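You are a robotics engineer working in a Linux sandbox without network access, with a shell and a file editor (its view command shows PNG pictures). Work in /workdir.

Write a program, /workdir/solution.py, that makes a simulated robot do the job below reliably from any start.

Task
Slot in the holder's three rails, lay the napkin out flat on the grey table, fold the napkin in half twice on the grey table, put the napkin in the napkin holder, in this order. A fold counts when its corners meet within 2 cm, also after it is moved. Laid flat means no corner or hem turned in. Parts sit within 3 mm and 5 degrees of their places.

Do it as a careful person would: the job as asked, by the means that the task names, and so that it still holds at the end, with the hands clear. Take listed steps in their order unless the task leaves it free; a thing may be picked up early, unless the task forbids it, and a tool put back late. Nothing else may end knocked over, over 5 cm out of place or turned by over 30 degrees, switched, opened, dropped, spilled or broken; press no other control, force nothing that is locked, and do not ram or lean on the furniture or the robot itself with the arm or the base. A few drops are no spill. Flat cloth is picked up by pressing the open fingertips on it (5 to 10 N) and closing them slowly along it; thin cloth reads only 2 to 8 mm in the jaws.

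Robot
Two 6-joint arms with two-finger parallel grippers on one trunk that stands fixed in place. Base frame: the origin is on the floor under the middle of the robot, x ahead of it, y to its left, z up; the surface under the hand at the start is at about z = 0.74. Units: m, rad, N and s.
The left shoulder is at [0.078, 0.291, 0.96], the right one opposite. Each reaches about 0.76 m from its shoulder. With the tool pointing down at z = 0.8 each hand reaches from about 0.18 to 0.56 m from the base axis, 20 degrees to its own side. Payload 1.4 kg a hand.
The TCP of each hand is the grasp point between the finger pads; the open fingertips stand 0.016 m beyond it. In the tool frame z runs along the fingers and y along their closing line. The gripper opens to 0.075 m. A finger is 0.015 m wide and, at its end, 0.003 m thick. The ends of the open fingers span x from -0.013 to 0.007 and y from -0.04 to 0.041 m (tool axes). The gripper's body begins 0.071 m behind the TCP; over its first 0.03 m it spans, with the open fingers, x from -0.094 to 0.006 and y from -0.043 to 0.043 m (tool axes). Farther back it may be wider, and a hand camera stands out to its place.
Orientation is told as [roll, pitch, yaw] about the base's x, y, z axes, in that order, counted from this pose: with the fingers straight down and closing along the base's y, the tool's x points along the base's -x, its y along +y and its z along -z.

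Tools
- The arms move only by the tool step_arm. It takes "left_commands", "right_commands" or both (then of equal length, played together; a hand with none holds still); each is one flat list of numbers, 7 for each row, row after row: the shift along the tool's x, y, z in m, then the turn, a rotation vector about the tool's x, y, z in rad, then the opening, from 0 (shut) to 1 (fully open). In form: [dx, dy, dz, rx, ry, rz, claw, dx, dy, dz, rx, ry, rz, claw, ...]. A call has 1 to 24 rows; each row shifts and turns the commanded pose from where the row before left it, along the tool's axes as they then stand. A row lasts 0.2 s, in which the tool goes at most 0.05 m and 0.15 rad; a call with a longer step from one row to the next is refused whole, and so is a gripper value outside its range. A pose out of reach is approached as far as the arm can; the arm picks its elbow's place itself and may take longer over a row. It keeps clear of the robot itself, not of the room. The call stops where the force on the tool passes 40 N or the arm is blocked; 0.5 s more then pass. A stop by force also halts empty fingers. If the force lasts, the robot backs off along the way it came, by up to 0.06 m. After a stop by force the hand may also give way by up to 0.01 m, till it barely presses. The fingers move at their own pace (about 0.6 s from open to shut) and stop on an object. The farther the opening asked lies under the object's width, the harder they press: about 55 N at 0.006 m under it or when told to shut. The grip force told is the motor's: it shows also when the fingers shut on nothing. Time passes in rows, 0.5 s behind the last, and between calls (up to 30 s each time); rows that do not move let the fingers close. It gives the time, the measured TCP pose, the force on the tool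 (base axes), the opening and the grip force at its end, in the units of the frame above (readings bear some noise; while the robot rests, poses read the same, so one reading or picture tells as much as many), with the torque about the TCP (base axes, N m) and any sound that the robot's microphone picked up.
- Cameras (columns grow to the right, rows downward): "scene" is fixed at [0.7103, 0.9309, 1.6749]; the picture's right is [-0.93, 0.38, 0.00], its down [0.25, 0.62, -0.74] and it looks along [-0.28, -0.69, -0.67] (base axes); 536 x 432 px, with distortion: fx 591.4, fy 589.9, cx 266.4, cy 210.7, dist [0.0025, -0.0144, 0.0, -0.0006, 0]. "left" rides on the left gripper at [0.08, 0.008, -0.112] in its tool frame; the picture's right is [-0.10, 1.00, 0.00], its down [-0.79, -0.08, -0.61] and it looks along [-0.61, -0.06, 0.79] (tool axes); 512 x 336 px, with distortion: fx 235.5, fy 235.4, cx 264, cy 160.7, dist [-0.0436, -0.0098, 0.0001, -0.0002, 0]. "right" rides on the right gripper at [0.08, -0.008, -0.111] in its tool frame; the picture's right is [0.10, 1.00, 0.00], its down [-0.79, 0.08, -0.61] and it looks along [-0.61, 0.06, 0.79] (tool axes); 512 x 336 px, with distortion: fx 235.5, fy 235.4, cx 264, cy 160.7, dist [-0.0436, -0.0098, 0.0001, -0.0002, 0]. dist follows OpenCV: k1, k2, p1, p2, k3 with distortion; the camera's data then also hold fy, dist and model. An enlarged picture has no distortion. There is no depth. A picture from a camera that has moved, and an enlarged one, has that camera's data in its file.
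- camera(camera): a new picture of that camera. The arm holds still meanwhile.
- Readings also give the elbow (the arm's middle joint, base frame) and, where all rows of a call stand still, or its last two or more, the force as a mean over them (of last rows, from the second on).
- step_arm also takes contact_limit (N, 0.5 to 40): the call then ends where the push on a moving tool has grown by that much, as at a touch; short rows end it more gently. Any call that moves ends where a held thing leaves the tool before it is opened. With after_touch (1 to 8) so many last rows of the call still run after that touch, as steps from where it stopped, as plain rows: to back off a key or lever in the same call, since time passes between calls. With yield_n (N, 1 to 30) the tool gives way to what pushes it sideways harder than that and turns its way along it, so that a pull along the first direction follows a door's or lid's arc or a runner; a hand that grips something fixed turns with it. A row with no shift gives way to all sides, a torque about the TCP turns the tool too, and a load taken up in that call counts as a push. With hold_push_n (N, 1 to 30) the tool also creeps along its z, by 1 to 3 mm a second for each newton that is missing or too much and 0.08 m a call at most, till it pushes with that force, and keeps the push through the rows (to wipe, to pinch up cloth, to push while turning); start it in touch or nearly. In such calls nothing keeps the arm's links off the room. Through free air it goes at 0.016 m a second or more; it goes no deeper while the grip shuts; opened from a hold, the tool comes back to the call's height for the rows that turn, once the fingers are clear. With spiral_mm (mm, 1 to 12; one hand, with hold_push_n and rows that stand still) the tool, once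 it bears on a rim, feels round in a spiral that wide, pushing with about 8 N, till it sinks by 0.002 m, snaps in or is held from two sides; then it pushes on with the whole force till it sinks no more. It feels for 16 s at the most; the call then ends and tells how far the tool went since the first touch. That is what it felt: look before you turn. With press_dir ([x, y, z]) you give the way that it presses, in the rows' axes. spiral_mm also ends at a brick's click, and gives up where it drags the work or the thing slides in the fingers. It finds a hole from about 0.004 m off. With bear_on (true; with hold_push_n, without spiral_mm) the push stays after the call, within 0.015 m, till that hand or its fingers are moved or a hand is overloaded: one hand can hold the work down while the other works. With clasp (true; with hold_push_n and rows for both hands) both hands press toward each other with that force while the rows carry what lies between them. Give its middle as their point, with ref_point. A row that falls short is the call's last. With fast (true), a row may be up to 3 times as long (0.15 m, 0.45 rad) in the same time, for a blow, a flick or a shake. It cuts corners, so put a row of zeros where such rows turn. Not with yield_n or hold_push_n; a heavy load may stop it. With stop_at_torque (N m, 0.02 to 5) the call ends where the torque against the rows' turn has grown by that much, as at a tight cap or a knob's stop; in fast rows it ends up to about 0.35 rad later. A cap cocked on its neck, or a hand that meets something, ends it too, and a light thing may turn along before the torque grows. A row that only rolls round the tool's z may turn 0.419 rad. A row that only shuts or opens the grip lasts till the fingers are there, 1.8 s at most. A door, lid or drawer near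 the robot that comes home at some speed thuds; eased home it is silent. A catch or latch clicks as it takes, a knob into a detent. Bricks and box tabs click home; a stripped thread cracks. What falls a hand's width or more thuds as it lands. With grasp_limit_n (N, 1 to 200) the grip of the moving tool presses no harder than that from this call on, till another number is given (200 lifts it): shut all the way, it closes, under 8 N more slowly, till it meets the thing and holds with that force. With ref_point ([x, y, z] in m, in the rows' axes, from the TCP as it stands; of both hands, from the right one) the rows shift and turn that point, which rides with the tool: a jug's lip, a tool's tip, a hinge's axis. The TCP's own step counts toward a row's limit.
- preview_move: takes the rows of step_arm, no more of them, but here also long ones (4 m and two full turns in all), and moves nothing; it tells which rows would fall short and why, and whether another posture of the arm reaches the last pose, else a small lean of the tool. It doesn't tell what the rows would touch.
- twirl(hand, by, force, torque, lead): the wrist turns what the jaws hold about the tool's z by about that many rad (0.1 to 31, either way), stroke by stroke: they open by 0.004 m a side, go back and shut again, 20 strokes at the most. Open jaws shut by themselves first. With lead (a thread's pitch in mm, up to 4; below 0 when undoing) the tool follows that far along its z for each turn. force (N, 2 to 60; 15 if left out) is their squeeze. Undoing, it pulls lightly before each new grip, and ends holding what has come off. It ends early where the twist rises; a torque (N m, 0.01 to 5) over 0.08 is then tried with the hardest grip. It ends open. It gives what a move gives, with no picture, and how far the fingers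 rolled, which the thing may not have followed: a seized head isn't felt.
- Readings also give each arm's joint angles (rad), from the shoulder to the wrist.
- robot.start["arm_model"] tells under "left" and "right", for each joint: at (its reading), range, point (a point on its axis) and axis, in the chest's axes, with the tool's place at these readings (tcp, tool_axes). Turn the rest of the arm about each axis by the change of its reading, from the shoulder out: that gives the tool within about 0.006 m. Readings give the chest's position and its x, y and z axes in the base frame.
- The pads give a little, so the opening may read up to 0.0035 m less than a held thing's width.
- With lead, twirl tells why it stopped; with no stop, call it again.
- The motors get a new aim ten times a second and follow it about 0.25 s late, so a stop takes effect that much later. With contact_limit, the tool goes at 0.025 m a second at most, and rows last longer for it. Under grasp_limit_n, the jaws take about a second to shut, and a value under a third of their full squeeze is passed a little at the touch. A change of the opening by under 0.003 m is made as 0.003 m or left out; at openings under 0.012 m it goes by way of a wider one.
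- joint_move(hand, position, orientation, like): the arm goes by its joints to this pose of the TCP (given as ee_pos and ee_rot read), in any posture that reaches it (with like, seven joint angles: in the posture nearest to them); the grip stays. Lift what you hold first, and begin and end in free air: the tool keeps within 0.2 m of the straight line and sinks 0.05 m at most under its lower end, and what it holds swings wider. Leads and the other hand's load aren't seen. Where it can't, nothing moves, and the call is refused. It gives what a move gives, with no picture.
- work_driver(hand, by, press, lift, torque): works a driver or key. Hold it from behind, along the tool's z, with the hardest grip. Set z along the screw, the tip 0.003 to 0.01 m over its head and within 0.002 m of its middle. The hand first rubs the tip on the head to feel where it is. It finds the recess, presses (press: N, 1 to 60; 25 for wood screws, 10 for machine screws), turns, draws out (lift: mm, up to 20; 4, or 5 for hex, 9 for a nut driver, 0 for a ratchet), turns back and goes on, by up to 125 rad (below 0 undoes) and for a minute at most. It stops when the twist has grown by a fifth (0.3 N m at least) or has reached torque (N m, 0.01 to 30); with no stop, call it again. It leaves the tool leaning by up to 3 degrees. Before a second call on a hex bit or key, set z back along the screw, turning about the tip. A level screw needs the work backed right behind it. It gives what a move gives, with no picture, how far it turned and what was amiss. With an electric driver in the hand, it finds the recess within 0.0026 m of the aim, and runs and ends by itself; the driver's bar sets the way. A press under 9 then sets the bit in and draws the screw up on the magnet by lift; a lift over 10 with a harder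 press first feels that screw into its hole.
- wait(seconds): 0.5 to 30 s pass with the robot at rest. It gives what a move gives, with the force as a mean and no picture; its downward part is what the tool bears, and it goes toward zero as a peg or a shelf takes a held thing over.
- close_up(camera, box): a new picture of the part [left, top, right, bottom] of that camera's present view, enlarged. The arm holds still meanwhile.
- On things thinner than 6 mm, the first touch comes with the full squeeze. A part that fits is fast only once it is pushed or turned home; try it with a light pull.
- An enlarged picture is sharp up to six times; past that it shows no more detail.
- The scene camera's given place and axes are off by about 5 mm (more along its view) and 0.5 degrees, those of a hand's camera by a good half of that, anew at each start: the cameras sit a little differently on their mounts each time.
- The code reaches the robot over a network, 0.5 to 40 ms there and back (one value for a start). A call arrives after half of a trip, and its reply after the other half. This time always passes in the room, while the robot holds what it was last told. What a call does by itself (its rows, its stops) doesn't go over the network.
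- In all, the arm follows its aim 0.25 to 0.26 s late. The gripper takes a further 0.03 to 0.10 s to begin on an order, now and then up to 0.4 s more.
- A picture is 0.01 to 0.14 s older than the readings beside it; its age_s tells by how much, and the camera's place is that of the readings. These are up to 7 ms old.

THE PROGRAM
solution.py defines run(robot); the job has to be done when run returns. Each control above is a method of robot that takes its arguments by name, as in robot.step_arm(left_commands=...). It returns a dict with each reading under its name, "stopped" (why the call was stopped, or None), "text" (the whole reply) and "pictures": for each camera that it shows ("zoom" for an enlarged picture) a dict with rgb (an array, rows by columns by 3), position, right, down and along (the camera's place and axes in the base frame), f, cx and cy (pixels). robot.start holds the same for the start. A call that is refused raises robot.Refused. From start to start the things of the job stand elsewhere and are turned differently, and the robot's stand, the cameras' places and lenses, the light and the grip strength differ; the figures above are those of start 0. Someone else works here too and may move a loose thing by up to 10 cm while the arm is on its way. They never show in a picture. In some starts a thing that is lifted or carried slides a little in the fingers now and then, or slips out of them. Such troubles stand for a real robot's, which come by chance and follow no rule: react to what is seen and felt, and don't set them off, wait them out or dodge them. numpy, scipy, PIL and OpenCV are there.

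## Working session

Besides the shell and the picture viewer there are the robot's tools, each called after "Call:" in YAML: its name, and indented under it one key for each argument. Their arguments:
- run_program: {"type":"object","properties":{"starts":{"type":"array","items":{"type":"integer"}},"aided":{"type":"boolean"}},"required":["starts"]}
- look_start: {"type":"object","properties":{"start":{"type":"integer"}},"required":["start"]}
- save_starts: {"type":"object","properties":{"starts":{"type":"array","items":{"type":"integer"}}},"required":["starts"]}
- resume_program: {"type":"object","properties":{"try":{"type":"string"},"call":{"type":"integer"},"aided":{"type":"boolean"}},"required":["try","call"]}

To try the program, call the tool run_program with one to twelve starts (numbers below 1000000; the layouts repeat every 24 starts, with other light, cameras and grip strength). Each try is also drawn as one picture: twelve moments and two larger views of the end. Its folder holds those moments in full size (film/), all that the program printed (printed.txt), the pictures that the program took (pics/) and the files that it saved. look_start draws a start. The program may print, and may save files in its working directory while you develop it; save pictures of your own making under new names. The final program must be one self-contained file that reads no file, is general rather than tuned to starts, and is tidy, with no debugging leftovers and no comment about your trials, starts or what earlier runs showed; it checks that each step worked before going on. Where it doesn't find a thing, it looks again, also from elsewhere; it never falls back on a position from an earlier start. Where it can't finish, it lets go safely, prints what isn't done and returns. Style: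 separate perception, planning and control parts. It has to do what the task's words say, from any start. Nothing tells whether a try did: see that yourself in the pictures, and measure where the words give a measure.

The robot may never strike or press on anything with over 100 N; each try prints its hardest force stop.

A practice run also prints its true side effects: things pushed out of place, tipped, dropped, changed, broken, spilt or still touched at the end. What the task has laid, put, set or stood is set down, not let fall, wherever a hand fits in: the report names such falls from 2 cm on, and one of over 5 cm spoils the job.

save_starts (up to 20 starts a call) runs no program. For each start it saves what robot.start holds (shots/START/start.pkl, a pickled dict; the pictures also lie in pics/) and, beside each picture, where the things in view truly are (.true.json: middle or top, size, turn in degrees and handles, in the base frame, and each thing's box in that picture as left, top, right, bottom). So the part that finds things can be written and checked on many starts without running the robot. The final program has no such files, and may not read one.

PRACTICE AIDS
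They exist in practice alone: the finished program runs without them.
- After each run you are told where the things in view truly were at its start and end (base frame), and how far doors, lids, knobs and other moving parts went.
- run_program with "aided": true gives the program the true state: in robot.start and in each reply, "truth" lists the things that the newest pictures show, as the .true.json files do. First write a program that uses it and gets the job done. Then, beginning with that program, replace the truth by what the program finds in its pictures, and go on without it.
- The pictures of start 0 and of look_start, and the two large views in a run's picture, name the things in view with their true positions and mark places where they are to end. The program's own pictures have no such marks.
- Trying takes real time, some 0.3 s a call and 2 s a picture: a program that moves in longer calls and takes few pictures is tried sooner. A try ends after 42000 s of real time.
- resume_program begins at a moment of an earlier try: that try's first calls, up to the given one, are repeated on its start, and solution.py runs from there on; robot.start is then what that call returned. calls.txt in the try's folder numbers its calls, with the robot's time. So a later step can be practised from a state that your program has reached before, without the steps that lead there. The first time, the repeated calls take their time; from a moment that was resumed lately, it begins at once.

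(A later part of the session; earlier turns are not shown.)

```bash
cd /workdir && cat parts/p60*.py parts/p70*.py
```

```text
# =============================================================================
# Control: the arms
# =============================================================================

class Halt(Exception):
    """A step that cannot be finished."""


class Arm:
    """One arm's readings and commands.

    goal is where the tool is meant to be. The pose that the robot is told, aim, leads it by
    what the joints' friction takes, and by what a wanted push on the work takes."""

    BEHIND = np.array([-10, -27, -13, -16, -15, -18]) * 1e-3
    AHEAD = np.array([10, 20, 15, 13, 15, 18]) * 1e-3
    PLAY = np.array([3.2, 1.1, 0.0, 1.6, 2.5, 3.7]) * 1e-3
    STIFFNESS = np.array([80.0, 80.0, 80.0, 10.0, 10.0, 10.0])

    def __init__(self, name, start):
        self.name, self.side = name, 1 if name == "left" else -1
        chest = Pose(start["chest position"], np.array(start["chest axes"]).T)
        self.told = self.chain = Chain(start["arm_model"][name], chest)
        tool = Pose(start[name + "_ee_pos"], Rotation.from_euler("xyz", start[name + "_ee_rot"]).as_matrix() @ FINGERS_DOWN)
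        self.told_mount = self.mount = tool.inverse() @ View(start["pictures"][name]).pose
        self.opening, self.lead = JAW_TRAVEL, np.zeros(6)
        self.read(start)
        self.restart()

    def read(self, reply):
        self.motors = np.array(reply[self.name + "_joint angles"])[Chain.MOVING]
        self.width = reply[self.name + "_gripper_width"]
        self.squeeze = reply[self.name + "_gripper_force"]

    def read_camera(self, camera):
        """Takes the joint angles from the pose that is told with a picture."""
        tool, slopes = self.told.jacobian(self.motors)
        error = tool.error_to(camera @ self.told_mount.inverse())
        self.motors = self.motors + np.linalg.lstsq(slopes, error, rcond=1e-3)[0]

    def calibrate(self, offsets, mount):
        self.chain = self.told.offset_by(offsets)
        self.mount = self.told_mount.turned(mount[3:]).shifted(mount[:3])
        self.goal = self.chain.forward(self.goal_q)

    @property
    def q(self):
        return self.motors - self.PLAY * np.clip(self.lead / self.AHEAD, -1, 1)

    @property
    def pose(self):
        return self.chain.forward(self.q)

    def restart(self):
        """Takes the command to lie where the arm is."""
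        self.aim_q, self.lead, self.push = self.motors, np.zeros(6), np.zeros(3)
        self.stay()

    def stay(self):
        """Makes the place that the arm has got to its goal."""
        self.goal_q, self.goal = self.q, self.pose

    def advance(self, q, push):
        """Moves the goal on to these joint angles, and gives the aim that brings the arm there."""
        self.lead = np.clip(self.lead + 5 * (q - self.goal_q), self.BEHIND, self.AHEAD)
        (self.goal, slopes), self.goal_q, self.push = self.chain.jacobian(q), q, push
        return q + self.lead + slopes[:3].T @ push / self.STIFFNESS

    def stand_free(self):
        """Takes in that the arm stands in free air: the robot's command lies no farther off than friction allows."""
        self.aim_q = self.q + np.clip(self.aim_q - self.q, 1.6 * self.BEHIND, 1.6 * self.AHEAD)

    def trim(self):
        """The aim that takes out what is left of the error in free air."""
        error = self.goal_q - self.q
        lag = np.clip(self.aim_q - self.q, 1.6 * self.BEHIND, 1.6 * self.AHEAD)
        lead = np.where(error > 0, np.maximum(lag, 0.8 * self.AHEAD), np.minimum(lag, 0.8 * self.BEHIND))
        self.lead = np.where(np.abs(error) > 0.0015, lead, lag - error)
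        return self.goal_q + self.lead

    @property
    def tip(self):
        return self.pose @ FINGERTIP

    @property
    def miss(self):
        return self.goal @ FINGERTIP - self.tip


class Way:
    """A waypoint: the tool's pose, the jaws' opening and the force to push with. None keeps the pose or opening."""

    def __init__(self, pose=None, opening=None, push=(0.0, 0.0, 0.0), swing=False):
        self.pose, self.opening, self.push, self.swing = pose, opening, np.array(push, float), swing


class Rig:
    """The robot's arms and cameras."""

    def __init__(self, robot):
        self.robot = robot
        self.arms = {name: Arm(name, robot.start) for name in HANDS}
        self.left, self.right = self.arms["left"], self.arms["right"]
        self.grey = {name: View(picture).grey for name, picture in robot.start["pictures"].items()}
        self.scene = View(robot.start["pictures"]["scene"])
        self.reply = robot.start

    def other(self, arm):
        return self.left if arm is self.right else self.right

    def read(self, reply):
        self.reply = reply
        for arm in self.arms.values():
            arm.read(reply)

    def look(self, camera, box=None):
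        if box is None:
            reply = self.robot.camera(camera=camera)
        else:
            reply = self.robot.close_up(camera=camera, box=[int(v) for v in box])
        picture = reply["pictures"][camera if box is None else "zoom"]
        view = View(picture, self.grey[camera])
        if camera in self.arms:
            arm = self.arms[camera]
            arm.read_camera(view.pose)
            view.pose = arm.pose @ arm.mount
            view.mark_fingers(arm.pose, arm.width)
        for arm in self.arms.values():
            if arm.name != camera:
                view.mark_balls(arm.chain.body(arm.q))
        record(self, camera, picture, reply, view)  #DEV
        return view

    def zoom(self, point, reach):
        """An enlarged picture from the scene camera of the level square that reaches so far round the point."""
        pixels = self.scene.project(point + reach * np.array([[x, y, 0.0] for x in (-1, 1) for y in (-1, 1)]))
        low = np.clip(pixels.min(axis=0), 0, self.scene.size - 41)
        return self.look("scene", np.r_[low, np.clip(pixels.max(axis=0), low + 40, self.scene.size - 1)])

    def move(self, *legs, speed=0.035, settle=0.0, free=True, **options):
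        """Runs legs, each a dict from arm to Way, the arms in step. speed is in metres a row.

        With settle, it corrects the end till it is that near. A move in free air that falls short
        is tried once more. Tells whether it ran to its end."""
        tracks = {arm: [] for arm in self.arms.values() if any(arm in leg for leg in legs)}
        for number, leg in enumerate(legs):
            count = max(self.rows_for(arm, way, speed) for arm, way in leg.items())
            parts = np.arange(1, count + 1) / count
            if number == len(legs) - 1 and count > 1:
                parts = np.r_[parts[:-1], 1 - 0.3 / count, 1.0]
            for arm, track in tracks.items():
                track += self.track(arm, leg.get(arm, Way(push=arm.push)), parts)
        ends = {arm: Way(arm.goal, arm.opening) for arm in tracks}
        done = self.play(tracks, **options)
        if free and not done and not self.reply["stopped"]:
            done = self.move(ends, speed=speed, free=False)
        if done and settle:
            self.settle(list(tracks), settle)
        return done

    def go(self, arm, pose=None, opening=None, push=(0.0, 0.0, 0.0), swing=False, **options):
        return self.move({arm: Way(pose, opening, push, swing)}, **options)

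    def settle(self, arms, within, tries=3):
        for _ in range(tries):
            off = [arm for arm in arms if norm(arm.miss) > within or arm.goal.gap(arm.pose)[1] > 8 * within]
            if not off:
                return
            self.play({arm: [(arm.trim(), arm.opening)] for arm in off})

    @staticmethod
    def rows_for(arm, way, speed):
        q = arm.goal_q if way.pose is None else arm.chain.solve(way.pose, None if way.swing else arm.goal_q)[0]
        shift, turn = arm.goal.gap(arm.chain.forward(q))
        turn = max(turn, np.abs(q - arm.goal_q).max() * (1.0 if way.swing else 0.5))
        jaws = 0.0 if way.opening is None else abs(way.opening - arm.opening)
        return int(np.ceil(max(shift / speed, turn / min(0.13, 6 * speed), norm(way.push - arm.push) / 4,
                               jaws / speed if speed < 0.01 else 0.0, 0.5)))

    @staticmethod
    def track(arm, way, parts):
        """The aims and openings of one leg: straight, or by the joints if it is a swing."""
        begin, begin_q, push, opening = arm.goal, arm.goal_q, arm.push, arm.opening
        end = begin if way.pose is None else way.pose
        end_q = arm.chain.solve(end)[0] if way.swing else None
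        arm.opening = opening if way.opening is None else float(np.clip(way.opening, 0, JAW_TRAVEL))
        rows = []
        for part in parts:
            if way.swing:
                q = begin_q + part * (end_q - begin_q)
            else:
                q = arm.chain.solve(begin.toward(end, part), arm.goal_q)[0]
                if part == 1 and norm(arm.chain.forward(q) @ FINGERTIP - end @ FINGERTIP) > .004: log('UNREACHED', arm.name, end.p, arm.chain.forward(q).gap(end))  #DEV
            rows.append((arm.advance(q, push + part * (way.push - push)), opening + part * (arm.opening - opening)))
        return rows

    def play(self, tracks, **options):
        """Sends tracks of (aim, opening) as rows that keep to the robot's limits."""
        rows = {arm: [] for arm in tracks}
        last = {arm: arm.aim_q for arm in tracks}
        for aims in zip(*tracks.values()):
            gaps = [arm.told.forward(last[arm]).gap(arm.told.forward(q)) for arm, (q, _) in zip(tracks, aims)]
            count = int(np.ceil(max(max(shift / 0.047, turn / 0.143, 0.5) for shift, turn in gaps)))
            for arm, (q, opening) in zip(tracks, aims):
                for before, after in zip(np.linspace(last[arm], q, count + 1), np.linspace(last[arm], q, count + 1)[1:]):
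                    step = arm.told.forward(before).inverse() @ arm.told.forward(after)
                    rows[arm].append((after, [*step.p, *rotvec(step.R), opening / JAW_TRAVEL]))
                last[arm] = q
        for first in range(0, len(next(iter(rows.values()))), 24):
            chunks = {arm: rows[arm][first:first + 24] for arm in rows}
            self.read(self.robot.step_arm(**{arm.name + "_commands": [float(v) for _, row in chunk for v in row]
                                             for arm, chunk in chunks.items()}, **options))
            for arm, chunk in chunks.items():
                arm.aim_q = chunk[-1][0]
            trace(self, chunks)  #DEV
            if self.reply["stopped"]:
                for arm in chunks:
                    arm.restart()
                return False
            short = [arm for arm in chunks if arm.name + " hand out of reach" in self.reply["text"]]
            if short:
                for arm in chunks:
                    self.resync(arm)
                return False
        return True

    def resync(self, arm):
        """Sets the robot's command to where the arm is, after rows that fell short."""
        arm.restart()
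        try:
            self.read(self.robot.joint_move(hand=arm.name, position=self.reply[arm.name + "_ee_pos"],
                                            orientation=self.reply[arm.name + "_ee_rot"],
                                            like=self.reply[arm.name + "_joint angles"]))
            log('  RESYNC', arm.name, ((arm.aim_q - arm.motors) * 1000).round(), self.reply['time_s'], self.reply['text'][:200] if self.reply['stopped'] else '')  #DEV
        except self.robot.Refused:
            log('  RESYNC refused')  #DEV
            arm.stay()


# =============================================================================
# The job: looking round
# =============================================================================

class Bench:
    """The robot at the table: gets about, looks, and keeps track of the holder."""

    TRAVEL_Z = TABLE_Z + 0.11

    def __init__(self, robot):
        self.rig = Rig(robot)
        self.arms = list(self.rig.arms.values())
        self.calibration = None
        self.slotted = []

    @property
    def holder(self):
        return self.calibration.holder

    @property
    def keep_out(self):
        """The part of the table's plan beyond the holder, where other pink things stand."""
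        return TABLE_CHART.points(TABLE_Z)[..., 1] > self.holder.p[1] + BASE_HALF

    def travel(self, goals, opening=None, settle=0.0):
        """Takes the arms to these poses, rising clear of the table first. An arm that gets stuck draws off and tries again."""
        for _ in range(3):
            rise = {arm: Way(arm.goal.shifted((self.TRAVEL_Z - arm.tip[2]) * UP)) for arm in goals
                    if arm.tip[2] < self.TRAVEL_Z - 0.03}
            joints = {arm: arm.chain.solve(rise[arm].pose, arm.goal_q)[0] if arm in rise else arm.goal_q for arm in self.arms}
            idle = [arm for arm in self.arms if arm.tip[2] > self.TRAVEL_Z - 0.03 and arm.opening > 0]
            swings = [{arm: Way(pose, opening if arm in goals else None, swing=True) for arm, pose in stage.items()}
                      for stage in plan_route(joints, goals, idle)]
            done = self.rig.move(*([rise] if rise else []), *swings, speed=0.04, free=False)
            if done or all(arm.pose.gap(pose)[0] < 0.03 and arm.pose.gap(pose)[1] < 0.2 for arm, pose in goals.items()):
                break
            log('  STUCK')  #DEV
            for arm in goals:
                room = at_height([0.36, 0.25 * arm.side], max(arm.tip[2], self.TRAVEL_Z))
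                self.rig.go(arm, arm.goal.shifted(0.06 * unit(room - arm.tip)), free=False)
        for arm in goals:
            arm.stand_free()
        if settle:
            self.rig.settle(list(goals), settle)

    def rest(self, arms):
        away = {arm: rest_pose(arm) for arm in arms if norm(rest_pose(arm).p - arm.pose.p) > 0.03}
        if away:
            self.travel(away)

    def sight_holder(self, arm, view, anew=False):
        """Measures the holder in a hand's picture; anew, it may have been moved. Gives its pose in that picture, or None."""
        guess, score = spot_holder(view, self.holder)
        if score < 0.1:
            return None
        seen, agree, spread = fit_holder(view, guess, np.r_[[0.02] * 3, [0.08] * 3],
                                         rails=[guess @ place for place in self.slotted], pearls=PEARLS if anew else ())
        log(f'  holder {arm.name} score {score:.2f} agree {agree}', len(DEBUG.get('pearls', ())))  #DEV
        if agree < (50 if anew else 90):
            return None
        if anew:
            self.calibration.forget_holder(seen)
        self.calibration.add_holder(arm, view, seen, spread)
        return seen

    def look_at_holder(self, arm, yaw=0.0):
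        """Finds the holder again. Gives a picture of the whole of it, and its pose in that picture."""
        for turn in yaw + np.array([0.0, 0.0, 0.3, -0.3, 0.6]):
            pose = view_pose(arm, self.holder.p - 0.04 * direction(turn), turn, 0.36, 0.55)
            if pose is not None:
                self.travel({arm: pose}, JAW_TRAVEL)
                view, before = self.rig.look(arm.name), self.holder
                seen = self.sight_holder(arm, view, anew=True)
                if seen is not None and norm(self.holder.p - before.p) < 0.025:
                    return view, seen
        raise Halt("the holder was lost from sight")

    def find_holder(self):
        """Finds the holder, and learns from pictures of it where the hands truly are."""
        DEV['tag'] = 'cal'  #DEV
        self.rest(self.arms)
        holder, score = max((spot_holder(self.rig.look(camera)) for camera in ("scene",) + HANDS), key=lambda s: s[1])
        if score < 0.15:
            raise Halt("the holder was not found")
        self.calibration = Calibration(self.arms, holder)
        for arm in (self.rig.right, self.rig.left):
            views = []
            for turn, height in ((0.0, 0.36), (1.3, 0.34), (0.7, 0.25), (-0.7, 0.25), (-1.4, 0.34)):
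                pose = view_pose(arm, self.holder.p, heading(outward(arm, self.holder.p)) + turn * arm.side, height)
                if pose is not None:
                    self.travel({arm: pose})
                    views.append(self.rig.look(arm.name))
                    self.sight_holder(arm, views[-1])
            self.calibration.add_fingertips(arm, views)
            if arm is self.rig.right:
                self.rest([arm])
        log('CAL', (self.calibration.state * 1000).round(0))  #DEV

    def check_sheet(self, place, half):
        """The napkin as a sheet that is turned most like this place, if it lies as a rectangle of these half sizes; else None."""
        self.rest(self.arms)
        DEV['tag'] = 'z-check'  #DEV
        layers = np.prod(SPREAD / half)
        found = measure_sheet(Sight(self.rig.zoom(place.p, half[0] + 0.085), place.p[2] + 0.002 * layers - 0.001), half, place.yaw, self.keep_out)
        napkin_truth(f'check{layers:.0f}'); fold_truth(f'GAPS{layers:.0f}')  #DEV
        if found is None:
            return None
        sheet, faults = found
        log('SHEET', (sheet.frame.p[:2] * 1000).round(), round(sheet.frame.yaw, 2), (sheet.half * 2000).round(), 'rim', np.sort(faults[np.isfinite(faults)] * 1000)[::-1][:5].round(), 'unseen', np.isnan(faults).sum(), 'place', (place.p[:2] * 1000).round(), round(place.yaw, 2))  #DEV
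        if 'judge' in DEV: return Sheet(sheet.frame, half) if DEV['judge'](self, sheet, layers) else None  #DEV
        slack = 0.01 if layers == 1 else 0.02
        return Sheet(sheet.frame, half) if np.abs(sheet.half - half).max() < slack / 2 + 0.001 and not (faults > slack).any() else None

    def survey(self, near):
        """Looks at the napkin from both sides, and again where part of it was not seen."""
        rig, sights, napkin = self.rig, [], None
        goals = {arm: view_pose(arm, near + [0.0, 0.1 * arm.side, 0.0], -arm.side * np.pi / 2, 0.36, 0.5)
                 for arm in self.arms}
        for _ in range(5):
            goals = {arm: pose for arm, pose in goals.items() if pose is not None}
            if not goals:
                break
            self.travel(goals, JAW_TRAVEL)
            sights += [Sight(rig.look(arm.name)) for arm in goals]
            napkin = Napkin(sights, self.keep_out)
            if not napkin.found or len(napkin.unseen) < 40:
                break
            gap = napkin.unseen[np.linalg.norm(napkin.unseen - napkin.unseen.mean(axis=0), axis=1).argmin()]
            arm = rig.left if gap[1] > 0.05 else rig.right
            self.rest([rig.other(arm)])
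            goals = {arm: view_pose(arm, gap, heading(outward(arm, gap)), 0.35)}
        return napkin
```

```bash
cd /workdir && cat parts/p32*.py parts/p34*.py parts/p72*.py; sed -n 1,60p parts/p30*.py
```

```text
class Sheet:
    """The napkin lying as a rectangle: frame is its middle, half its half sizes."""

    RIM = np.array([point for s in np.linspace(-1, 1, 12, endpoint=False) for point in ((s, -1), (1, s), (-s, 1), (-1, -s))])

    def __init__(self, frame, half):
        self.frame, self.half = frame, np.array(half, float)

    @classmethod
    def around(cls, napkin, half, yaw):
        """The rectangle of these half sizes, the longer one first, that covers the napkin best, turned as near to yaw as can be."""
        box = cv2.boxPoints(cv2.minAreaRect(napkin.points[:, :2].astype(np.float32)))
        longer = max(box[1] - box[0], box[2] - box[1], key=norm)
        period = np.pi / 2 if half[0] == half[1] else np.pi
        return cls(flat_pose(at_height(box.mean(axis=0), TABLE_Z), yaw + wrap(heading(longer) - yaw, period)), half)

    def at(self, u, v):
        """The point at these parts of the half sizes."""
        return self.frame @ [u * self.half[0], v * self.half[1], 0.0]

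    def outline_in(self, sight):
        local = self.frame.inverse() @ TABLE_CHART.points(TABLE_Z)
        points, seen = sight.outline((np.abs(local[..., :2]) < self.half + 0.02).all(axis=-1))
        return points[seen]

    def fitted(self, points, give=0.004):
        """The rectangle that fits outline points best. Its half sizes may give by about so much."""
        sheet = self
        for scale in (0.02, 0.01, 0.005, 0.003, 0.003):
            local = (sheet.frame.inverse() @ points)[:, :2]
            axis = (np.abs(local) - sheet.half).argmax(axis=1)
            normal = np.eye(2)[axis] * np.sign(local)
            errors = (local * normal).sum(axis=1) - sheet.half[axis]
            slopes = np.c_[normal, local[:, 0] * normal[:, 1] - local[:, 1] * normal[:, 0], np.abs(normal)]
            weights = 1 / (1 + (errors / scale) ** 2) / 0.01 ** 2
            firm = 1 / np.square([0.03, 0.03, 0.3, give, give])
            step = np.linalg.solve(slopes.T @ (weights[:, None] * slopes) + np.diag(firm),
                                   slopes.T @ (weights * errors) + firm * np.r_[0, 0, 0, self.half - sheet.half])
            sheet = Sheet(sheet.frame @ flat_pose([step[0], step[1], 0.0], step[2]), sheet.half + step[3:])
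        return sheet

    def faults(self, sight, points):
        """How far the cloth's outline strays from each point of the rim; nan where the picture doesn't show."""
        rim = np.array([self.at(u, v) for u, v in self.RIM])
        shown = ndimage.map_coordinates(ndimage.binary_erosion(sight.known, iterations=6), TABLE_CHART.index(rim).T, order=0)
        if len(points) == 0:
            return np.full(len(rim), np.nan)
        gaps = np.linalg.norm(rim[:, None, :2] - points[None, :, :2], axis=-1).min(axis=1)
        return np.where(shown, gaps, np.nan)


def measure_sheet(sight, half, yaw, keep_out):
    """The cloth in a picture as a rectangle of about these half sizes, and its rim's faults. None if there is none."""
    napkin = Napkin([sight], keep_out)
    guess = Sheet.around(napkin, half, yaw) if napkin.found else None
    points = [] if guess is None else guess.outline_in(sight)
    if len(points) < 150:
        return None
    sheet = guess.fitted(points)
    return sheet, sheet.faults(sight, points)


def cloth_across(view, point, across):
    """From where to where the cloth crosses the line through this point. None if it does not."""
    steps = np.arange(-70, 71) * 0.001
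    cloth = steps[ndimage.binary_opening(view.sample(view.purple, view.project(point + steps[:, None] * across)) > 0.12, np.ones(2))]
    return cloth[[0, -1]] if len(cloth) else None


def far_corner(sight, frame, expected, beyond):
    """The corner of the lower layers, in a frame whose x points at their far hem and whose y at their open side.

    Only cloth that lies at more than beyond along x counts. None if that hem does not show near the expected place."""
    local = frame.inverse() @ TABLE_CHART.points(sight.z) - expected
    rim = sight.cloth & ndimage.binary_dilation(sight.known & ~sight.cloth)
    x, y, _ = local[rim & (local[..., 0] > beyond - expected[0]) & (np.abs(local[..., :2]) < (0.05, 0.07)).all(axis=-1)].T
    if len(x) < 15:
        return None
    tip = (x + y).argmax()
    hem, side = x[(np.abs(y - y[tip] + 0.022) < 0.017) & (x > x[tip] - 0.015)], y[(np.abs(x - x[tip] + 0.02) < 0.015) & (y > y[tip] - 0.012)]
    return expected + [np.median(hem) + 0.001, np.median(side) + 0.001 if len(side) > 2 else y[tip] + 0.003, 0.0] if len(hem) > 4 else None


# =============================================================================
# The job: handling cloth
# =============================================================================

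def tilted(pose, angle):
    """The pose with one finger lowered and the other raised."""
    return pose.turned(angle * unit(np.cross(pose.R[:, 1], UP)), pose @ FINGERTIP)


class ClothHands:
    """Pinches, lifts and lays the napkin."""

    PRESS = 8.0
    HOLDS = 0.0006

    def __init__(self, bench):
        self.bench, self.rig = bench, bench.rig

    def holding(self):
        return [arm for arm in self.bench.arms if arm.opening == 0 and arm.width > self.HOLDS]

    def touch_down(self, poses):
        """Lowers the fingertips from just over the table onto it. Gives the poses at the height where they stand."""
        for depth in (0.006, 0.014):
            down = {arm: Way(pose.shifted(-depth * UP)) for arm, pose in poses.items()
                    if depth < 0.01 or arm.miss[2] > -0.003}
            if down and not self.rig.move(down, speed=0.006, free=False):
                break
        for arm in poses:
            arm.stay()
        return {arm: tip_pose(arm.tip, pose.R) for arm, pose in poses.items()}

    def rock(self, standing, on_table=()):
        """Presses the standing fingertips down, and rocks them till both bear."""
        self.rig.move(*[{arm: Way(tilted(pose, 0.01 * part), push=-self.PRESS * UP) for arm, pose in standing.items()}
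                        for part in (1.0, 1.1, -1.0, -1.1, 0.0, 0.1)], speed=0.05, free=False)
        for arm in standing:
            log('  pressed', arm.name, ((arm.tip - standing[arm] @ FINGERTIP) * 1000).round(1), 'tilt %.1f' % np.degrees(arm.pose.R[2, 1]))  #DEV
            if arm in on_table:
                self.bench.calibration.add_touch(arm, TABLE_Z + 0.001)
            arm.stay()
            arm.lead[:3] = 0.0

    def pinch(self, poses, opening, on_table=(), within=np.inf):
        """Presses the open fingertips on the cloth, within so much of their places, and shuts them. Gives the arms that hold none."""
        rig = self.rig
        if not rig.move({arm: Way(pose.shifted(0.015 * UP), opening) for arm, pose in poses.items()}, speed=0.025, settle=0.002):
            self.withdraw(poses)
            return list(poses)
        standing = self.touch_down(poses)
        slips = {arm: at_height(standing[arm].p - pose.p, 0.0) for arm, pose in poses.items()}
        log('  slips', {a.name: (s @ poses[a].R[:, 1] * 1000).round(1) for a, s in slips.items()})  #DEV
        if any(abs(slips[arm] @ pose.R[:, 1]) > within for arm, pose in poses.items()):
            rig.move({arm: Way(arm.goal.shifted(0.012 * UP)) for arm in poses}, speed=0.012)
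            rig.move({arm: Way(pose.shifted(0.015 * UP - slips[arm])) for arm, pose in poses.items()}, speed=0.025, settle=0.002)
            standing = self.touch_down({arm: pose.shifted(-slips[arm]) for arm, pose in poses.items()})
            log('  slips', {a.name: ((standing[a].p - p.p) @ p.R[:, 1] * 1000).round(1) for a, p in poses.items()})  #DEV
        self.rock(standing, on_table)
        ends = {arm: arm.goal for arm in poses}
        for press in self.PRESS * np.array([0.9, 0.4, 0.1, -0.1]):
            done = rig.move({arm: Way(end, 0.0, -press * UP) for arm, end in ends.items()},
                            *[{arm: Way(push=-(press - less) * UP) for arm in poses} for less in (0.4, 0.8)],
                            speed=0.009, free=False)
            if done and all(arm.squeeze > 30 or arm.width < self.HOLDS for arm in poses):
                break
        rig.move({arm: Way(arm.goal.shifted(0.012 * UP)) for arm in poses}, speed=0.012)
        peep(rig, 'shut', poses)  #DEV
        log('  widths', {a.name: a.width for a in poses}, opening)  #DEV
        return [arm for arm in poses if arm not in self.holding()]

    def unpinch(self, arms, opening):
        """Undoes a pinch: the fingertips press the cloth flat again as they open."""
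        self.rig.move({arm: Way(arm.goal.shifted(-0.012 * UP), push=-4.0 * UP) for arm in arms},
                      {arm: Way(opening=opening, push=-4.2 * UP) for arm in arms}, speed=0.009, free=False)
        self.withdraw(arms)

    def withdraw(self, arms):
        for arm in arms:
            arm.stay()
        self.rig.move({arm: Way(arm.goal.shifted(0.015 * UP)) for arm in arms},
                      {arm: Way(backed_off(arm.goal.shifted(0.04 * UP), 0.04)) for arm in arms}, speed=0.025)

    def let_go(self, arms, opening=0.04):
        self.rig.move({arm: Way(arm.goal.shifted(0.001 * UP), opening) for arm in arms},
                      *[{arm: Way(arm.goal.shifted(rise * UP)) for arm in arms} for rise in (0.002, 0.004)], speed=0.025)
        self.withdraw(arms)

    def draw_out(self, poses, ahead):
        """Sets pinches down at these poses and opens them under pressure, so that the finger ahead draws the pleat flat."""
        rig = self.rig
        rig.move({arm: Way(pose.shifted(0.006 * UP)) for arm, pose in poses.items()}, speed=0.012, free=False)
        standing = self.touch_down(poses)
        peep(rig, 'stood', poses)  #DEV
        rig.move(*[{arm: Way(pose.turned(0.03 * np.cross(UP, ahead), pose @ FINGERTIP).shifted(opening / 2 * ahead), opening, pull * ahead - 5 * UP)
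                    for arm, pose in standing.items()} for opening, pull in ((0.0, 1.5), (0.05, 2.0))], speed=0.009, free=False)
        peep(rig, 'half', poses); log('  drawn', {a.name: ((a.tip - p @ FINGERTIP) @ ahead * 1000).round(1).item() for a, p in standing.items()})  #DEV
        self.rock({arm: tip_pose(arm.tip, pose.R) for arm, pose in poses.items()})
        rig.move({arm: Way(arm.goal.shifted(0.01 * ahead), JAW_TRAVEL, -0.8 * self.PRESS * UP) for arm in poses}, speed=0.009, free=False)
        peep(rig, 'drawn', poses)  #DEV
        self.withdraw(poses)

    def slide(self, spots, motion):
        """Presses the open fingertips on one of these spots, and slides the cloth by a motion. Tells whether a hand could."""
        plan = plan_slide(self.bench.arms, spots, motion, self.bench.holder)
        log('SLIDE', plan and (plan[0].name, (plan[1][0] @ FINGERTIP).round(3), (plan[1][-1] @ FINGERTIP).round(3), round(motion.yaw, 2)))  #DEV
        if plan is None:
            return False
        arm, poses = plan
        self.bench.rest([self.rig.other(arm)])
        self.bench.travel({arm: hovering(poses[0])}, 0.065)
        self.rig.go(arm, poses[0].shifted(0.015 * UP), speed=0.025, settle=0.003)
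        self.rock(self.touch_down({arm: poses[0]}))
        slip = arm.tip - poses[0] @ FINGERTIP
        self.rig.move(*[{arm: Way(pose.shifted(slip), push=-6.0 * UP)} for pose in poses[1:]], speed=0.012, free=False)
        self.withdraw([arm])
        return True

    @staticmethod
    def abreast(yaws, middle, across, span, tilt=0.0):
        """The leg that holds the hands so far apart about a middle; across points to the left hand.

        tilt leans the fingers away from the robot. They lean toward each other as the span and the arms' reach need it."""
        leg = {}
        for arm, yaw in yaws.items():
            tip = middle + arm.side * span / 2 * across
            lean = np.clip(max(4 * (0.28 - span), 9 * (norm((tip - arm.chain.base)[:2]) - 0.485)), 0.0, 0.6)
            leg[arm] = Way(tip_pose(tip, rot(-tilt * across) @ tool_axes(yaw, -arm.side * lean * across)))
        return leg

    def stretch(self, yaws, middle, across, span, most):
        """Draws the hands apart till the cloth between them is taut. Gives that span."""
        left, right = self.rig.left, self.rig.right
        reached = (left.tip - right.tip) @ across
        while span < most and len(self.holding()) == 2:
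            span, before = min(span + 0.015, most), reached
            self.rig.move(self.abreast(yaws, middle, across, span), speed=0.015, free=False)
            reached = (left.tip - right.tip) @ across
            log(f'  stretch {span:.3f} reached {reached:.3f}', left.width, right.width)  #DEV
            if reached < span - 0.014 or reached < min(span - 0.006, before + 0.008):
                return reached - 0.004
        return span


# =============================================================================
# Perception: the napkin
# =============================================================================

TABLE_CHART = Chart((0.1, -0.75), (0.9, 0.5), 0.002)


class Corner:
    """A tip of the napkin's outline. flaw is small where it looks like one of its own corners, lying flat."""

    def __init__(self, point, inward, hems, flaw):
        self.point, self.inward, self.hems, self.flaw = point, inward, hems, flaw


class Sight:
    """What one picture shows of purple cloth, drawn on the table's plan."""

    def __init__(self, view, z=TABLE_Z + 0.001):
        self.view, self.z = view, z
        points = TABLE_CHART.points(z)
        pixels = view.project(points)
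        ahead = (points - view.pose.p) @ view.pose.R[:, 2] > 0.6 * np.linalg.norm(points - view.pose.p, axis=-1)
        self.known = ahead & view.shows(pixels, 2) & (view.sample(view.fingers, pixels) == 0)
        self.distance = np.where(self.known, np.linalg.norm(points - view.pose.p, axis=-1), np.inf)
        self.purple = view.sample(view.purple, pixels) * self.known
        self.light = view.sample(view.light, pixels)
        strong = self.purple[self.purple > 0.18]
        self.level = 0.5 * np.median(strong) if strong.size else 0.18
        cloth = cv2.morphologyEx((self.purple > self.level).astype(np.uint8), cv2.MORPH_OPEN, np.ones((2, 2), np.uint8))
        self.cloth = ndimage.binary_fill_holes(cloth)

    def outline(self, region):
        """Points 1.5 mm apart round the cloth that lies in the region, and which of them are truly seen."""
        labels = ndimage.label(self.cloth)[0]
        counts = np.bincount(labels[region & self.cloth], minlength=1)
        if counts.max() < 100:
            return np.zeros((0, 3)), np.zeros(0, bool)
        piece = labels == counts.argmax()
        near = ndimage.binary_dilation(piece, iterations=2)
        shade = np.where(ndimage.binary_erosion(piece), 2 * self.level, self.purple * near).astype(np.float32)
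        fine = cv2.resize(shade, None, fx=3, fy=3, interpolation=cv2.INTER_LINEAR) > self.level
        ring = max(cv2.findContours(fine.astype(np.uint8), cv2.RETR_EXTERNAL, cv2.CHAIN_APPROX_NONE)[0], key=len)
        ring = ndimage.gaussian_filter1d((ring[:, 0, ::-1] - 1) / 3, 2, axis=0, mode="wrap")
        if cv2.contourArea(ring.astype(np.float32), True) < 0:
            ring = ring[::-1]
        run = np.r_[0, np.cumsum(np.linalg.norm(np.diff(ring, axis=0), axis=1))] * TABLE_CHART.cell
        ring = np.stack([np.interp(np.arange(0, run[-1], 0.0015), run, ring[:, i]) for i in (0, 1)], axis=1)
        seen = ndimage.binary_erosion(self.known, iterations=2)[tuple(np.round(ring).astype(int).T)]
        return TABLE_CHART.point(ring, self.z), seen

    def corners(self, region):
        points, seen = self.outline(region)
        if len(points) < 60:
            return []
        back, on = np.roll(points, 13, axis=0) - points, np.roll(points, -13, axis=0) - points
        angles = np.arctan2(np.cross(on, back)[:, 2], (on * back).sum(axis=1)) % (2 * np.pi)
        tips = (angles == ndimage.minimum_filter1d(angles, 17, mode="wrap")) & (angles < np.radians(152))
        return [self.corner_at(points, i) for i in np.flatnonzero(tips)
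```

```bash
cd /workdir && cat mock2.py; sed -n 1,60p mock.py; cat parts/p90*.py exp_full.py parts/p05*.py
```

```text
from mock import *
import lib
for H in eval(sys.argv[1]):
    m,b=bench(0,H); f=Folder(b); b.rest(b.arms); lib.DEV['judge']=lambda *a:True
    lib.cloth_across=lambda *a:np.array([-.01,.01]); lib.corner_in_jaws=lambda *a:None; lib.far_corner=lambda *a:None
    sl=f.hands.slide
    def slide(spots,motion): r=sl(spots,motion); m.poly=motion@m.poly; return r
    f.hands.slide=slide
    def wrapm(name,half,get=lambda r,*a:r):
        o=getattr(f,name)
        def g(*a): r=o(*a); m.poly=rect(get(r,*a),half); print(H,name,round(m.t),round(m.mingap,3),round(m.minstand,3)); m.mingap=m.minstand=1; return r
        setattr(f,name,g)
    wrapm('turn_hem',QUARTERED); wrapm('tow_in',QUARTERED); wrapm('lay',HALVED,lambda *a:half_place(b.holder))
    fr=flat_pose(Spreader(b).place(.44,0),0); m.poly=rect(fr,SPREAD)
    s=f.halve(b.check_sheet(fr,SPREAD)); s=f.quarter(s); print(f.put_in_holder(s))
from lib import *
class Mock:
    class Refused(Exception): pass
    def __init__(s,k):
        s.start,_=shot(k); s.arms={h:Arm(h,s.start) for h in HANDS}; s.q={h:a.motors for h,a in s.arms.items()}; s.cmd={h:a.pose for h,a in s.arms.items()}; s.w={h:.075 for h in HANDS}; s.t=0; s.poly=None; s.mingap=1; s.minstand=1
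    def reply(s):
        r=dict(s.start); r.update(time_s=s.t,stopped=None,text='')
        for h in HANDS: r[h+'_joint angles']=np.insert(s.q[h],2,0).tolist(); r[h+'_gripper_width']=max(s.w[h],.0025); r[h+'_gripper_force']=50.*(s.w[h]==0)
        return r
    def step_arm(s,left_commands=None,right_commands=None,**kw):
        rows={h:np.reshape(c,(-1,7)) for h,c in zip(HANDS,(left_commands,right_commands)) if c is not None}
        for i in range(len(next(iter(rows.values())))):
            for h,R in rows.items():
                r=R[i]; assert norm(r[:3])<=.05 and norm(r[3:6])<=.15 and 0<=r[6]<=1,r
                s.cmd[h]=s.cmd[h]@Pose(r[:3],rot(r[3:6])); q=s.arms[h].told.solve(s.cmd[h],s.q[h])[0]
                s.q[h]=q-np.clip(q-s.q[h],Arm.BEHIND,Arm.AHEAD); s.w[h]=r[6]*.075
            s.t+=.2; s.mingap=min(s.mingap,arms_apart({s.arms[h]:s.q[h] for h in HANDS})); s.minstand=min([s.minstand]+[s.arms[h].told.off_stand(s.q[h]) for h in HANDS])
        s.t+=.5; return s.reply()
    def draw(s,pic):
        v=View(pic,np.zeros(3)); im=np.full(pic['rgb'].shape,150,np.uint8)
        if s.poly is not None:
            P=np.vstack([np.linspace(a,b,20) for a,b in zip(s.poly,np.roll(s.poly,-1,0))]); cv2.fillPoly(im,[(v.project(P)*16).astype(np.int32)],(150,70,130),cv2.LINE_AA,4)
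        pic['rgb']=im; return pic
    def camera(s,camera):
        pic=dict(s.start['pictures'][camera])
        if camera in HANDS:
            c=s.arms[camera].told.forward(s.q[camera])@s.arms[camera].told_mount; pic.update(position=c.p,right=c.R[:,0],down=c.R[:,1],along=c.R[:,2])
        return dict(pictures={camera:s.draw(pic)})
    def close_up(s,camera,box):
        pic=s.camera(camera)['pictures'][camera]; H,W=pic['rgb'].shape[:2]; l,t,r,b=box; assert 0<=l<r<=W and 0<=t<b<=H,box
        z=min(W/(r-l),H/(b-t)); pic.update(f=pic['f']*z,fy=pic['f']*z,cx=(pic['cx']-(l+r)/2)*z+W/2,cy=(pic['cy']-(t+b)/2)*z+H/2,dist=np.zeros(5))
        return dict(pictures={'zoom':s.draw(pic)})
def bench(k,H):
    m=Mock(k); b=Bench(Counted(m)); b.calibration=Calibration(b.arms,flat_pose([*H,TABLE_Z],0)); b.rig.grey={c:np.array([0,0,5.06]) for c in b.rig.grey}
    import lib
    lib.record=lambda *a:None; lib.trace=lambda *a:None; lib.checkpoint=lambda *a,**k:None
    b.look_at_holder=lambda *a:None; b.calibration.add_touch=lambda *a:None
    return m,b
def rect(frame,half): return np.array([frame@[u*half[0],v*half[1],0] for u,v in((-1,-1),(1,-1),(1,1),(-1,1))])
if __name__=='__main__':
  for H in ((.54,.255),(.49,.105),(.44,.155)):
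    m,b=bench(0,H); sp=Spreader(b); m.poly=rect(flat_pose(sp.place(.39,0),0),SPREAD); b.rest(b.arms)
    do=sp.flatten
    def do2(e,p): m.poly=rect(flat_pose(sp.place(list(e.values())[0][0]-.145*p[0],0),0),SPREAD); do(e,p)
    sp.flatten=do2
    for x in (.555,.225):
        n=b.survey(sp.place(.435,0)); print(sp.try_once(n,[(sp.place(x,0)+[0,s*.165,0],5) for s in (-1,1)],False),m.t,m.mingap,m.minstand)
    sp.try_once(n,[],True); m.poly=rect(flat_pose(sp.place(.44,0),0),SPREAD)
    sheet=sp.lay_flat(); f=Folder(b); lay=f.lay; halves=[HALVED[::-1],QUARTERED,QUARTERED]
    def lay2(arms,crease,*a,**k): lay(arms,crease,*a,**k); m.poly=rect(crease@Pose([.082,0,0]),halves.pop(0))
    f.lay=lay2; q=f.fold_twice(sheet); print(m.t,m.mingap,m.minstand); print(f.put_in_holder(q),m.t,m.mingap,m.minstand); stand_clear(b)


# =============================================================================
# The job: from start to end
# =============================================================================

def stow_napkin(bench):
    """Lays the napkin flat, folds it twice and puts it in the holder. Starts over where a step goes wrong."""
    folder = Folder(bench)
    for _ in range(4):
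        sheet = Spreader(bench).lay_flat()
        for step in (folder.halve, folder.quarter, folder.put_in_holder):
            sheet = sheet and step(sheet)
            if sheet: checkpoint(bench, f'{step.__name__}_{DEV["calls"]}')  #DEV
        if sheet is not None:
            return
    raise Halt("the napkin does not lie folded in the holder")


def stand_clear(bench):
    """Lowers what a hand still holds to the table, lets go of it, and takes both hands out of the way."""
    hands = ClothHands(bench)
    for arm in hands.holding():
        bench.rig.go(arm, arm.goal.shifted((TABLE_Z + 0.01 - arm.tip[2]) * UP), speed=0.01, free=False)
        hands.let_go([arm])
    bench.rest(bench.arms)


def run(robot):
    robot = Counted(robot); DEV['limit'] = 9000; DEV['truth'] = robot.start.get('truth')  #DEV
    bench = Bench(robot)
    try:
        bench.find_holder()
        RailFitter(bench).fit_all()
        stow_napkin(bench)
    except (Halt, robot.Refused) as trouble:
        print(f"Not done: {trouble}.")
    else:
        print("Done: the rails are slotted in and the folded napkin lies in the holder.")
    stand_clear(bench)
def run(robot):
    DEV['limit']=1800; DEV['truth']=robot.start.get('truth'); b=Bench(Counted(robot)); k=start_number()
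    def judge(b,sheet,layers):
        DEV['peep']=False; t=truth('napkin')
        if not t: return False
        c=corners_true(); sides=np.linalg.norm(c-np.roll(c,1,0),axis=1); gaps=np.sort(np.linalg.norm(c[:,None]-c[None],axis=-1)[np.triu_indices(4,1)])
        if layers>1:
            DEV['tag']=f'surveyL{layers:.0f}'; b.survey(sheet.frame.p)
            return gaps[1]<.025 if layers==2 else gaps[-1]<.035
        return t[0]['lies_open']>=.96 and sides.min()>.317
    DEV['judge']=judge
    try:
        b.find_holder(); checkpoint(b,'cal'); RailFitter(b).fit_all(); checkpoint(b,'rails')
        for _ in range(3):
            f=Folder(b); q=f.fold_twice(Spreader(b).lay_flat())
            if q is not None: log('DONE',f.put_in_holder(q)); break
    except KeyboardInterrupt: log('watchdog')
    except Halt as e: log('HALT',e)
    except Exception:
        import traceback; log('ERROR',traceback.format_exc())
import sys, os, time, pickle  #DEV
np.set_printoptions(precision=4, suppress=True, linewidth=190)  #DEV
DEV = dict(pics=[], t0=time.time(), file=None, truth=None, tag='')  #DEV
def log(*a):  #DEV
    if DEV['file'] is None: DEV['file'] = open('log.txt', 'a', buffering=1) if '/runs/' in os.getcwd() else sys.stdout  #DEV
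    print(*a, file=DEV['file'])  #DEV
def record(rig, camera, picture, reply, view):  #DEV
    watch()  #DEV
    DEV['truth'] = reply.get('truth', DEV['truth']); n = len(DEV['pics']); DEV['pics'].append(n)  #DEV
    os.makedirs('rec', exist_ok=True)  #DEV
    pic = dict(picture); pic['rgb'] = cv2.imencode('.png', picture['rgb'][..., ::-1])[1]  #DEV
    pickle.dump(dict(pic=pic, cam=camera, tag=DEV['tag'], grey=rig.grey[camera], truth=reply.get('truth'), fingers=np.packbits(view.fingers), cal=(view.pose.p, view.pose.R), tools={h: (a.pose.p, a.pose.R) for h, a in rig.arms.items()}, qs={h: a.q for h, a in rig.arms.items()}, lead={h: a.lead for h, a in rig.arms.items()}, lag={h: a.aim_q - a.q for h, a in rig.arms.items()}, r={k: v for k, v in rig.reply.items() if k not in ('pictures', 'text', 'truth')}), open(f'rec/{n:03d}.pkl', 'wb'))  #DEV
    log(f'  pic {n} {camera} {DEV["tag"]}')  #DEV
def trace(rig, chunks):  #DEV
    watch()  #DEV
    for l in rig.reply['text'].splitlines():  #DEV
        if not l.startswith(('left_', 'right_', 'time_s', 'chest', 'left joints allow', 'right joints allow', 'truth', 'stops so far')): log('    TEXT', l[:300])  #DEV
    for a, c in chunks.items(): log(f"    t={rig.reply['time_s']:.1f} real={time.time()-DEV['t0']:.0f} {a.name[0]} n={len(c)} tip={(a.tip*1000).round(1)} miss={(a.miss*1000).round(1)} rot={np.degrees(rotvec(a.goal.R@a.pose.R.T)).round(1)} lag={((a.aim_q-a.q)*1000).round(0)} F={rig.reply[a.name+'_wrist_force']} w={a.width} gf={a.squeeze} {rig.reply['stopped'] or ''}")  #DEV
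def truth(name): return [t for t in DEV['truth'] if t['name'] == name]  #DEV
def start_number(): return int(os.getcwd().split('start')[-1].split('_')[0])  #DEV
DEV['limit'] = 1500  #DEV
def watch():  #DEV
    if '/runs/' in os.getcwd() and time.time() - DEV['t0'] > DEV['limit']: raise KeyboardInterrupt('watchdog')  #DEV
class Counted:  #DEV
    def __init__(s, robot, n=0): s.r = robot; s.start = robot.start; s.Refused = robot.Refused; DEV['calls'] = n  #DEV
    def __getattr__(s, k):  #DEV
        def f(**kw): r = getattr(s.r, k)(**kw); DEV['calls'] += 1; return r  #DEV
        return f  #DEV
def checkpoint(b, name, **extra):  #DEV
    c = b.calibration; d = dict(start=b.rig.robot.start, calls=DEV['calls'], state=c.state, spread=c.spread, reply={k: v for k, v in b.rig.reply.items() if k != 'pictures'}, slotted=[(p.p, p.R) for p in b.slotted], extra=extra, arms={h: {k: getattr(a, k) for k in ('aim_q', 'goal_q', 'lead', 'push', 'opening', 'motors')} for h, a in b.rig.arms.items()})  #DEV
    pickle.dump(d, open(f'ck_{name}.pkl', 'wb')); log('CHECKPOINT', name, 'call', DEV['calls'])  #DEV
def restore(cls, robot, file):  #DEV
    DEV['t0'] = time.time(); d = pickle.load(open(file, 'rb')); r = Counted(robot, d['calls']); r.start = d['start']; b = cls(r)  #DEV
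    b.calibration = c = Calibration(b.arms, Pose()); c.state, c.spread = d['state'], d['spread']; b.rig.read(d['reply']); b.slotted = [Pose(*p) for p in d['slotted']]  #DEV
    for h, a in b.rig.arms.items():  #DEV
        a.__dict__.update(d['arms'][h]); a.calibrate(c.state[c.part[a]][:6], c.state[c.part[a]][6:])  #DEV
    return b, d['extra']  #DEV
def napkin_truth(tag=''):  #DEV
    for t in (truth('napkin') if DEV['truth'] else [])[:1]:  #DEV
        oc = np.array(t['own_corners']); log('NAPKIN', tag, 'open', t['lies_open'], 'top', t['top_z'], (oc * 1000).round().astype(int).tolist(), 'sides', (np.linalg.norm(oc - np.roll(oc, 1, 0), axis=1) * 1000).round())  #DEV
def rail_truth(rail, holder):  #DEV
    if not DEV['truth']: return  #DEV
    H = [t for t in truth('napkin holder') if 'centre' in t]; R = truth('rhinestone rail')  #DEV
    if not H or not R: return log('    truth: none')  #DEV
    H = flat_pose(at_height(H[0]['centre'], TABLE_Z), np.radians(H[0]['yaw'] + 90)); mine = holder.inverse() @ rail  #DEV
    t = min(R, key=lambda t: norm(H.inverse() @ t['centre'] - mine.p))  #DEV
    log('    truth: rail', ((H.inverse() @ t['centre']) * 1000).round(), 'yaw', t['yaw'], 'tilt', t['tilt'], t['foot_top_z'], 'believed', (mine.p * 1000).round(1), round(np.degrees(mine.yaw), 1), 'holder', H.p[:2], round(np.degrees(H.yaw)))  #DEV
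def rails_truth():  #DEV
    H = [t for t in truth('napkin holder') if 'centre' in t] if DEV['truth'] else []  #DEV
    if not H: return None  #DEV
    H = flat_pose(at_height(H[0]['centre'], TABLE_Z), np.radians(H[0]['yaw'] + 90))  #DEV
    return [((H.inverse() @ t['centre']) * 1000).round().astype(int).tolist() + [t['tilt']] for t in truth('rhinestone rail')]  #DEV
def zoom(rig, tag, point, reach=.2): DEV['tag'] = tag; rig.zoom(np.array(point), reach); napkin_truth(tag)  #DEV
def corners_true(): t = truth('napkin') if DEV['truth'] else []; return np.array(t[0]['own_corners']) if t else None  #DEV
def fold_truth(tag):  #DEV
    c = corners_true()  #DEV
    if c is not None: log(tag, 'xy gaps', np.sort(np.linalg.norm(c[:, None, :2] - c[None, :, :2], axis=-1)[np.triu_indices(4, 1)] * 1000).round())  #DEV
def peep(rig, tag, arms):  #DEV
    if DEV.get('peep') or not arms: DEV['tag'] = tag; [rig.look(c) for c in [a.name for a in arms] or ['scene']]  #DEV
def corner_ids(grips):  #DEV
    c = corners_true(); d = [np.linalg.norm((c - g.corner.point)[:, :2], axis=1) for g in grips] if c is not None else []  #DEV
    return ''.join(str(e.argmin()) if e.min() < .03 else 'abcd'[e.argmin()] if e.min() < .07 else '-' for e in d)  #DEV
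def hold_hem(grips): return all(grip.at_corner and abs(wrap(tool_yaw(grip.pose) - heading(grip.hem), np.pi)) < 0.4 for grip in grips)  #DEV
def hem_shot(rig, frames, tag):  #DEV
    f = frames[rig.left]; zoom(rig, 'z-' + tag, f @ [.1, -.08, .03], .16); DEV['tag'] = tag  #DEV
    if corners_true() is not None: log('HEM', tag, rig.left.width, rig.right.width, (f.inverse() @ np.array([*corners_true(), rig.left.tip, rig.right.tip]) * 1000).round().astype(int).tolist())  #DEV
```

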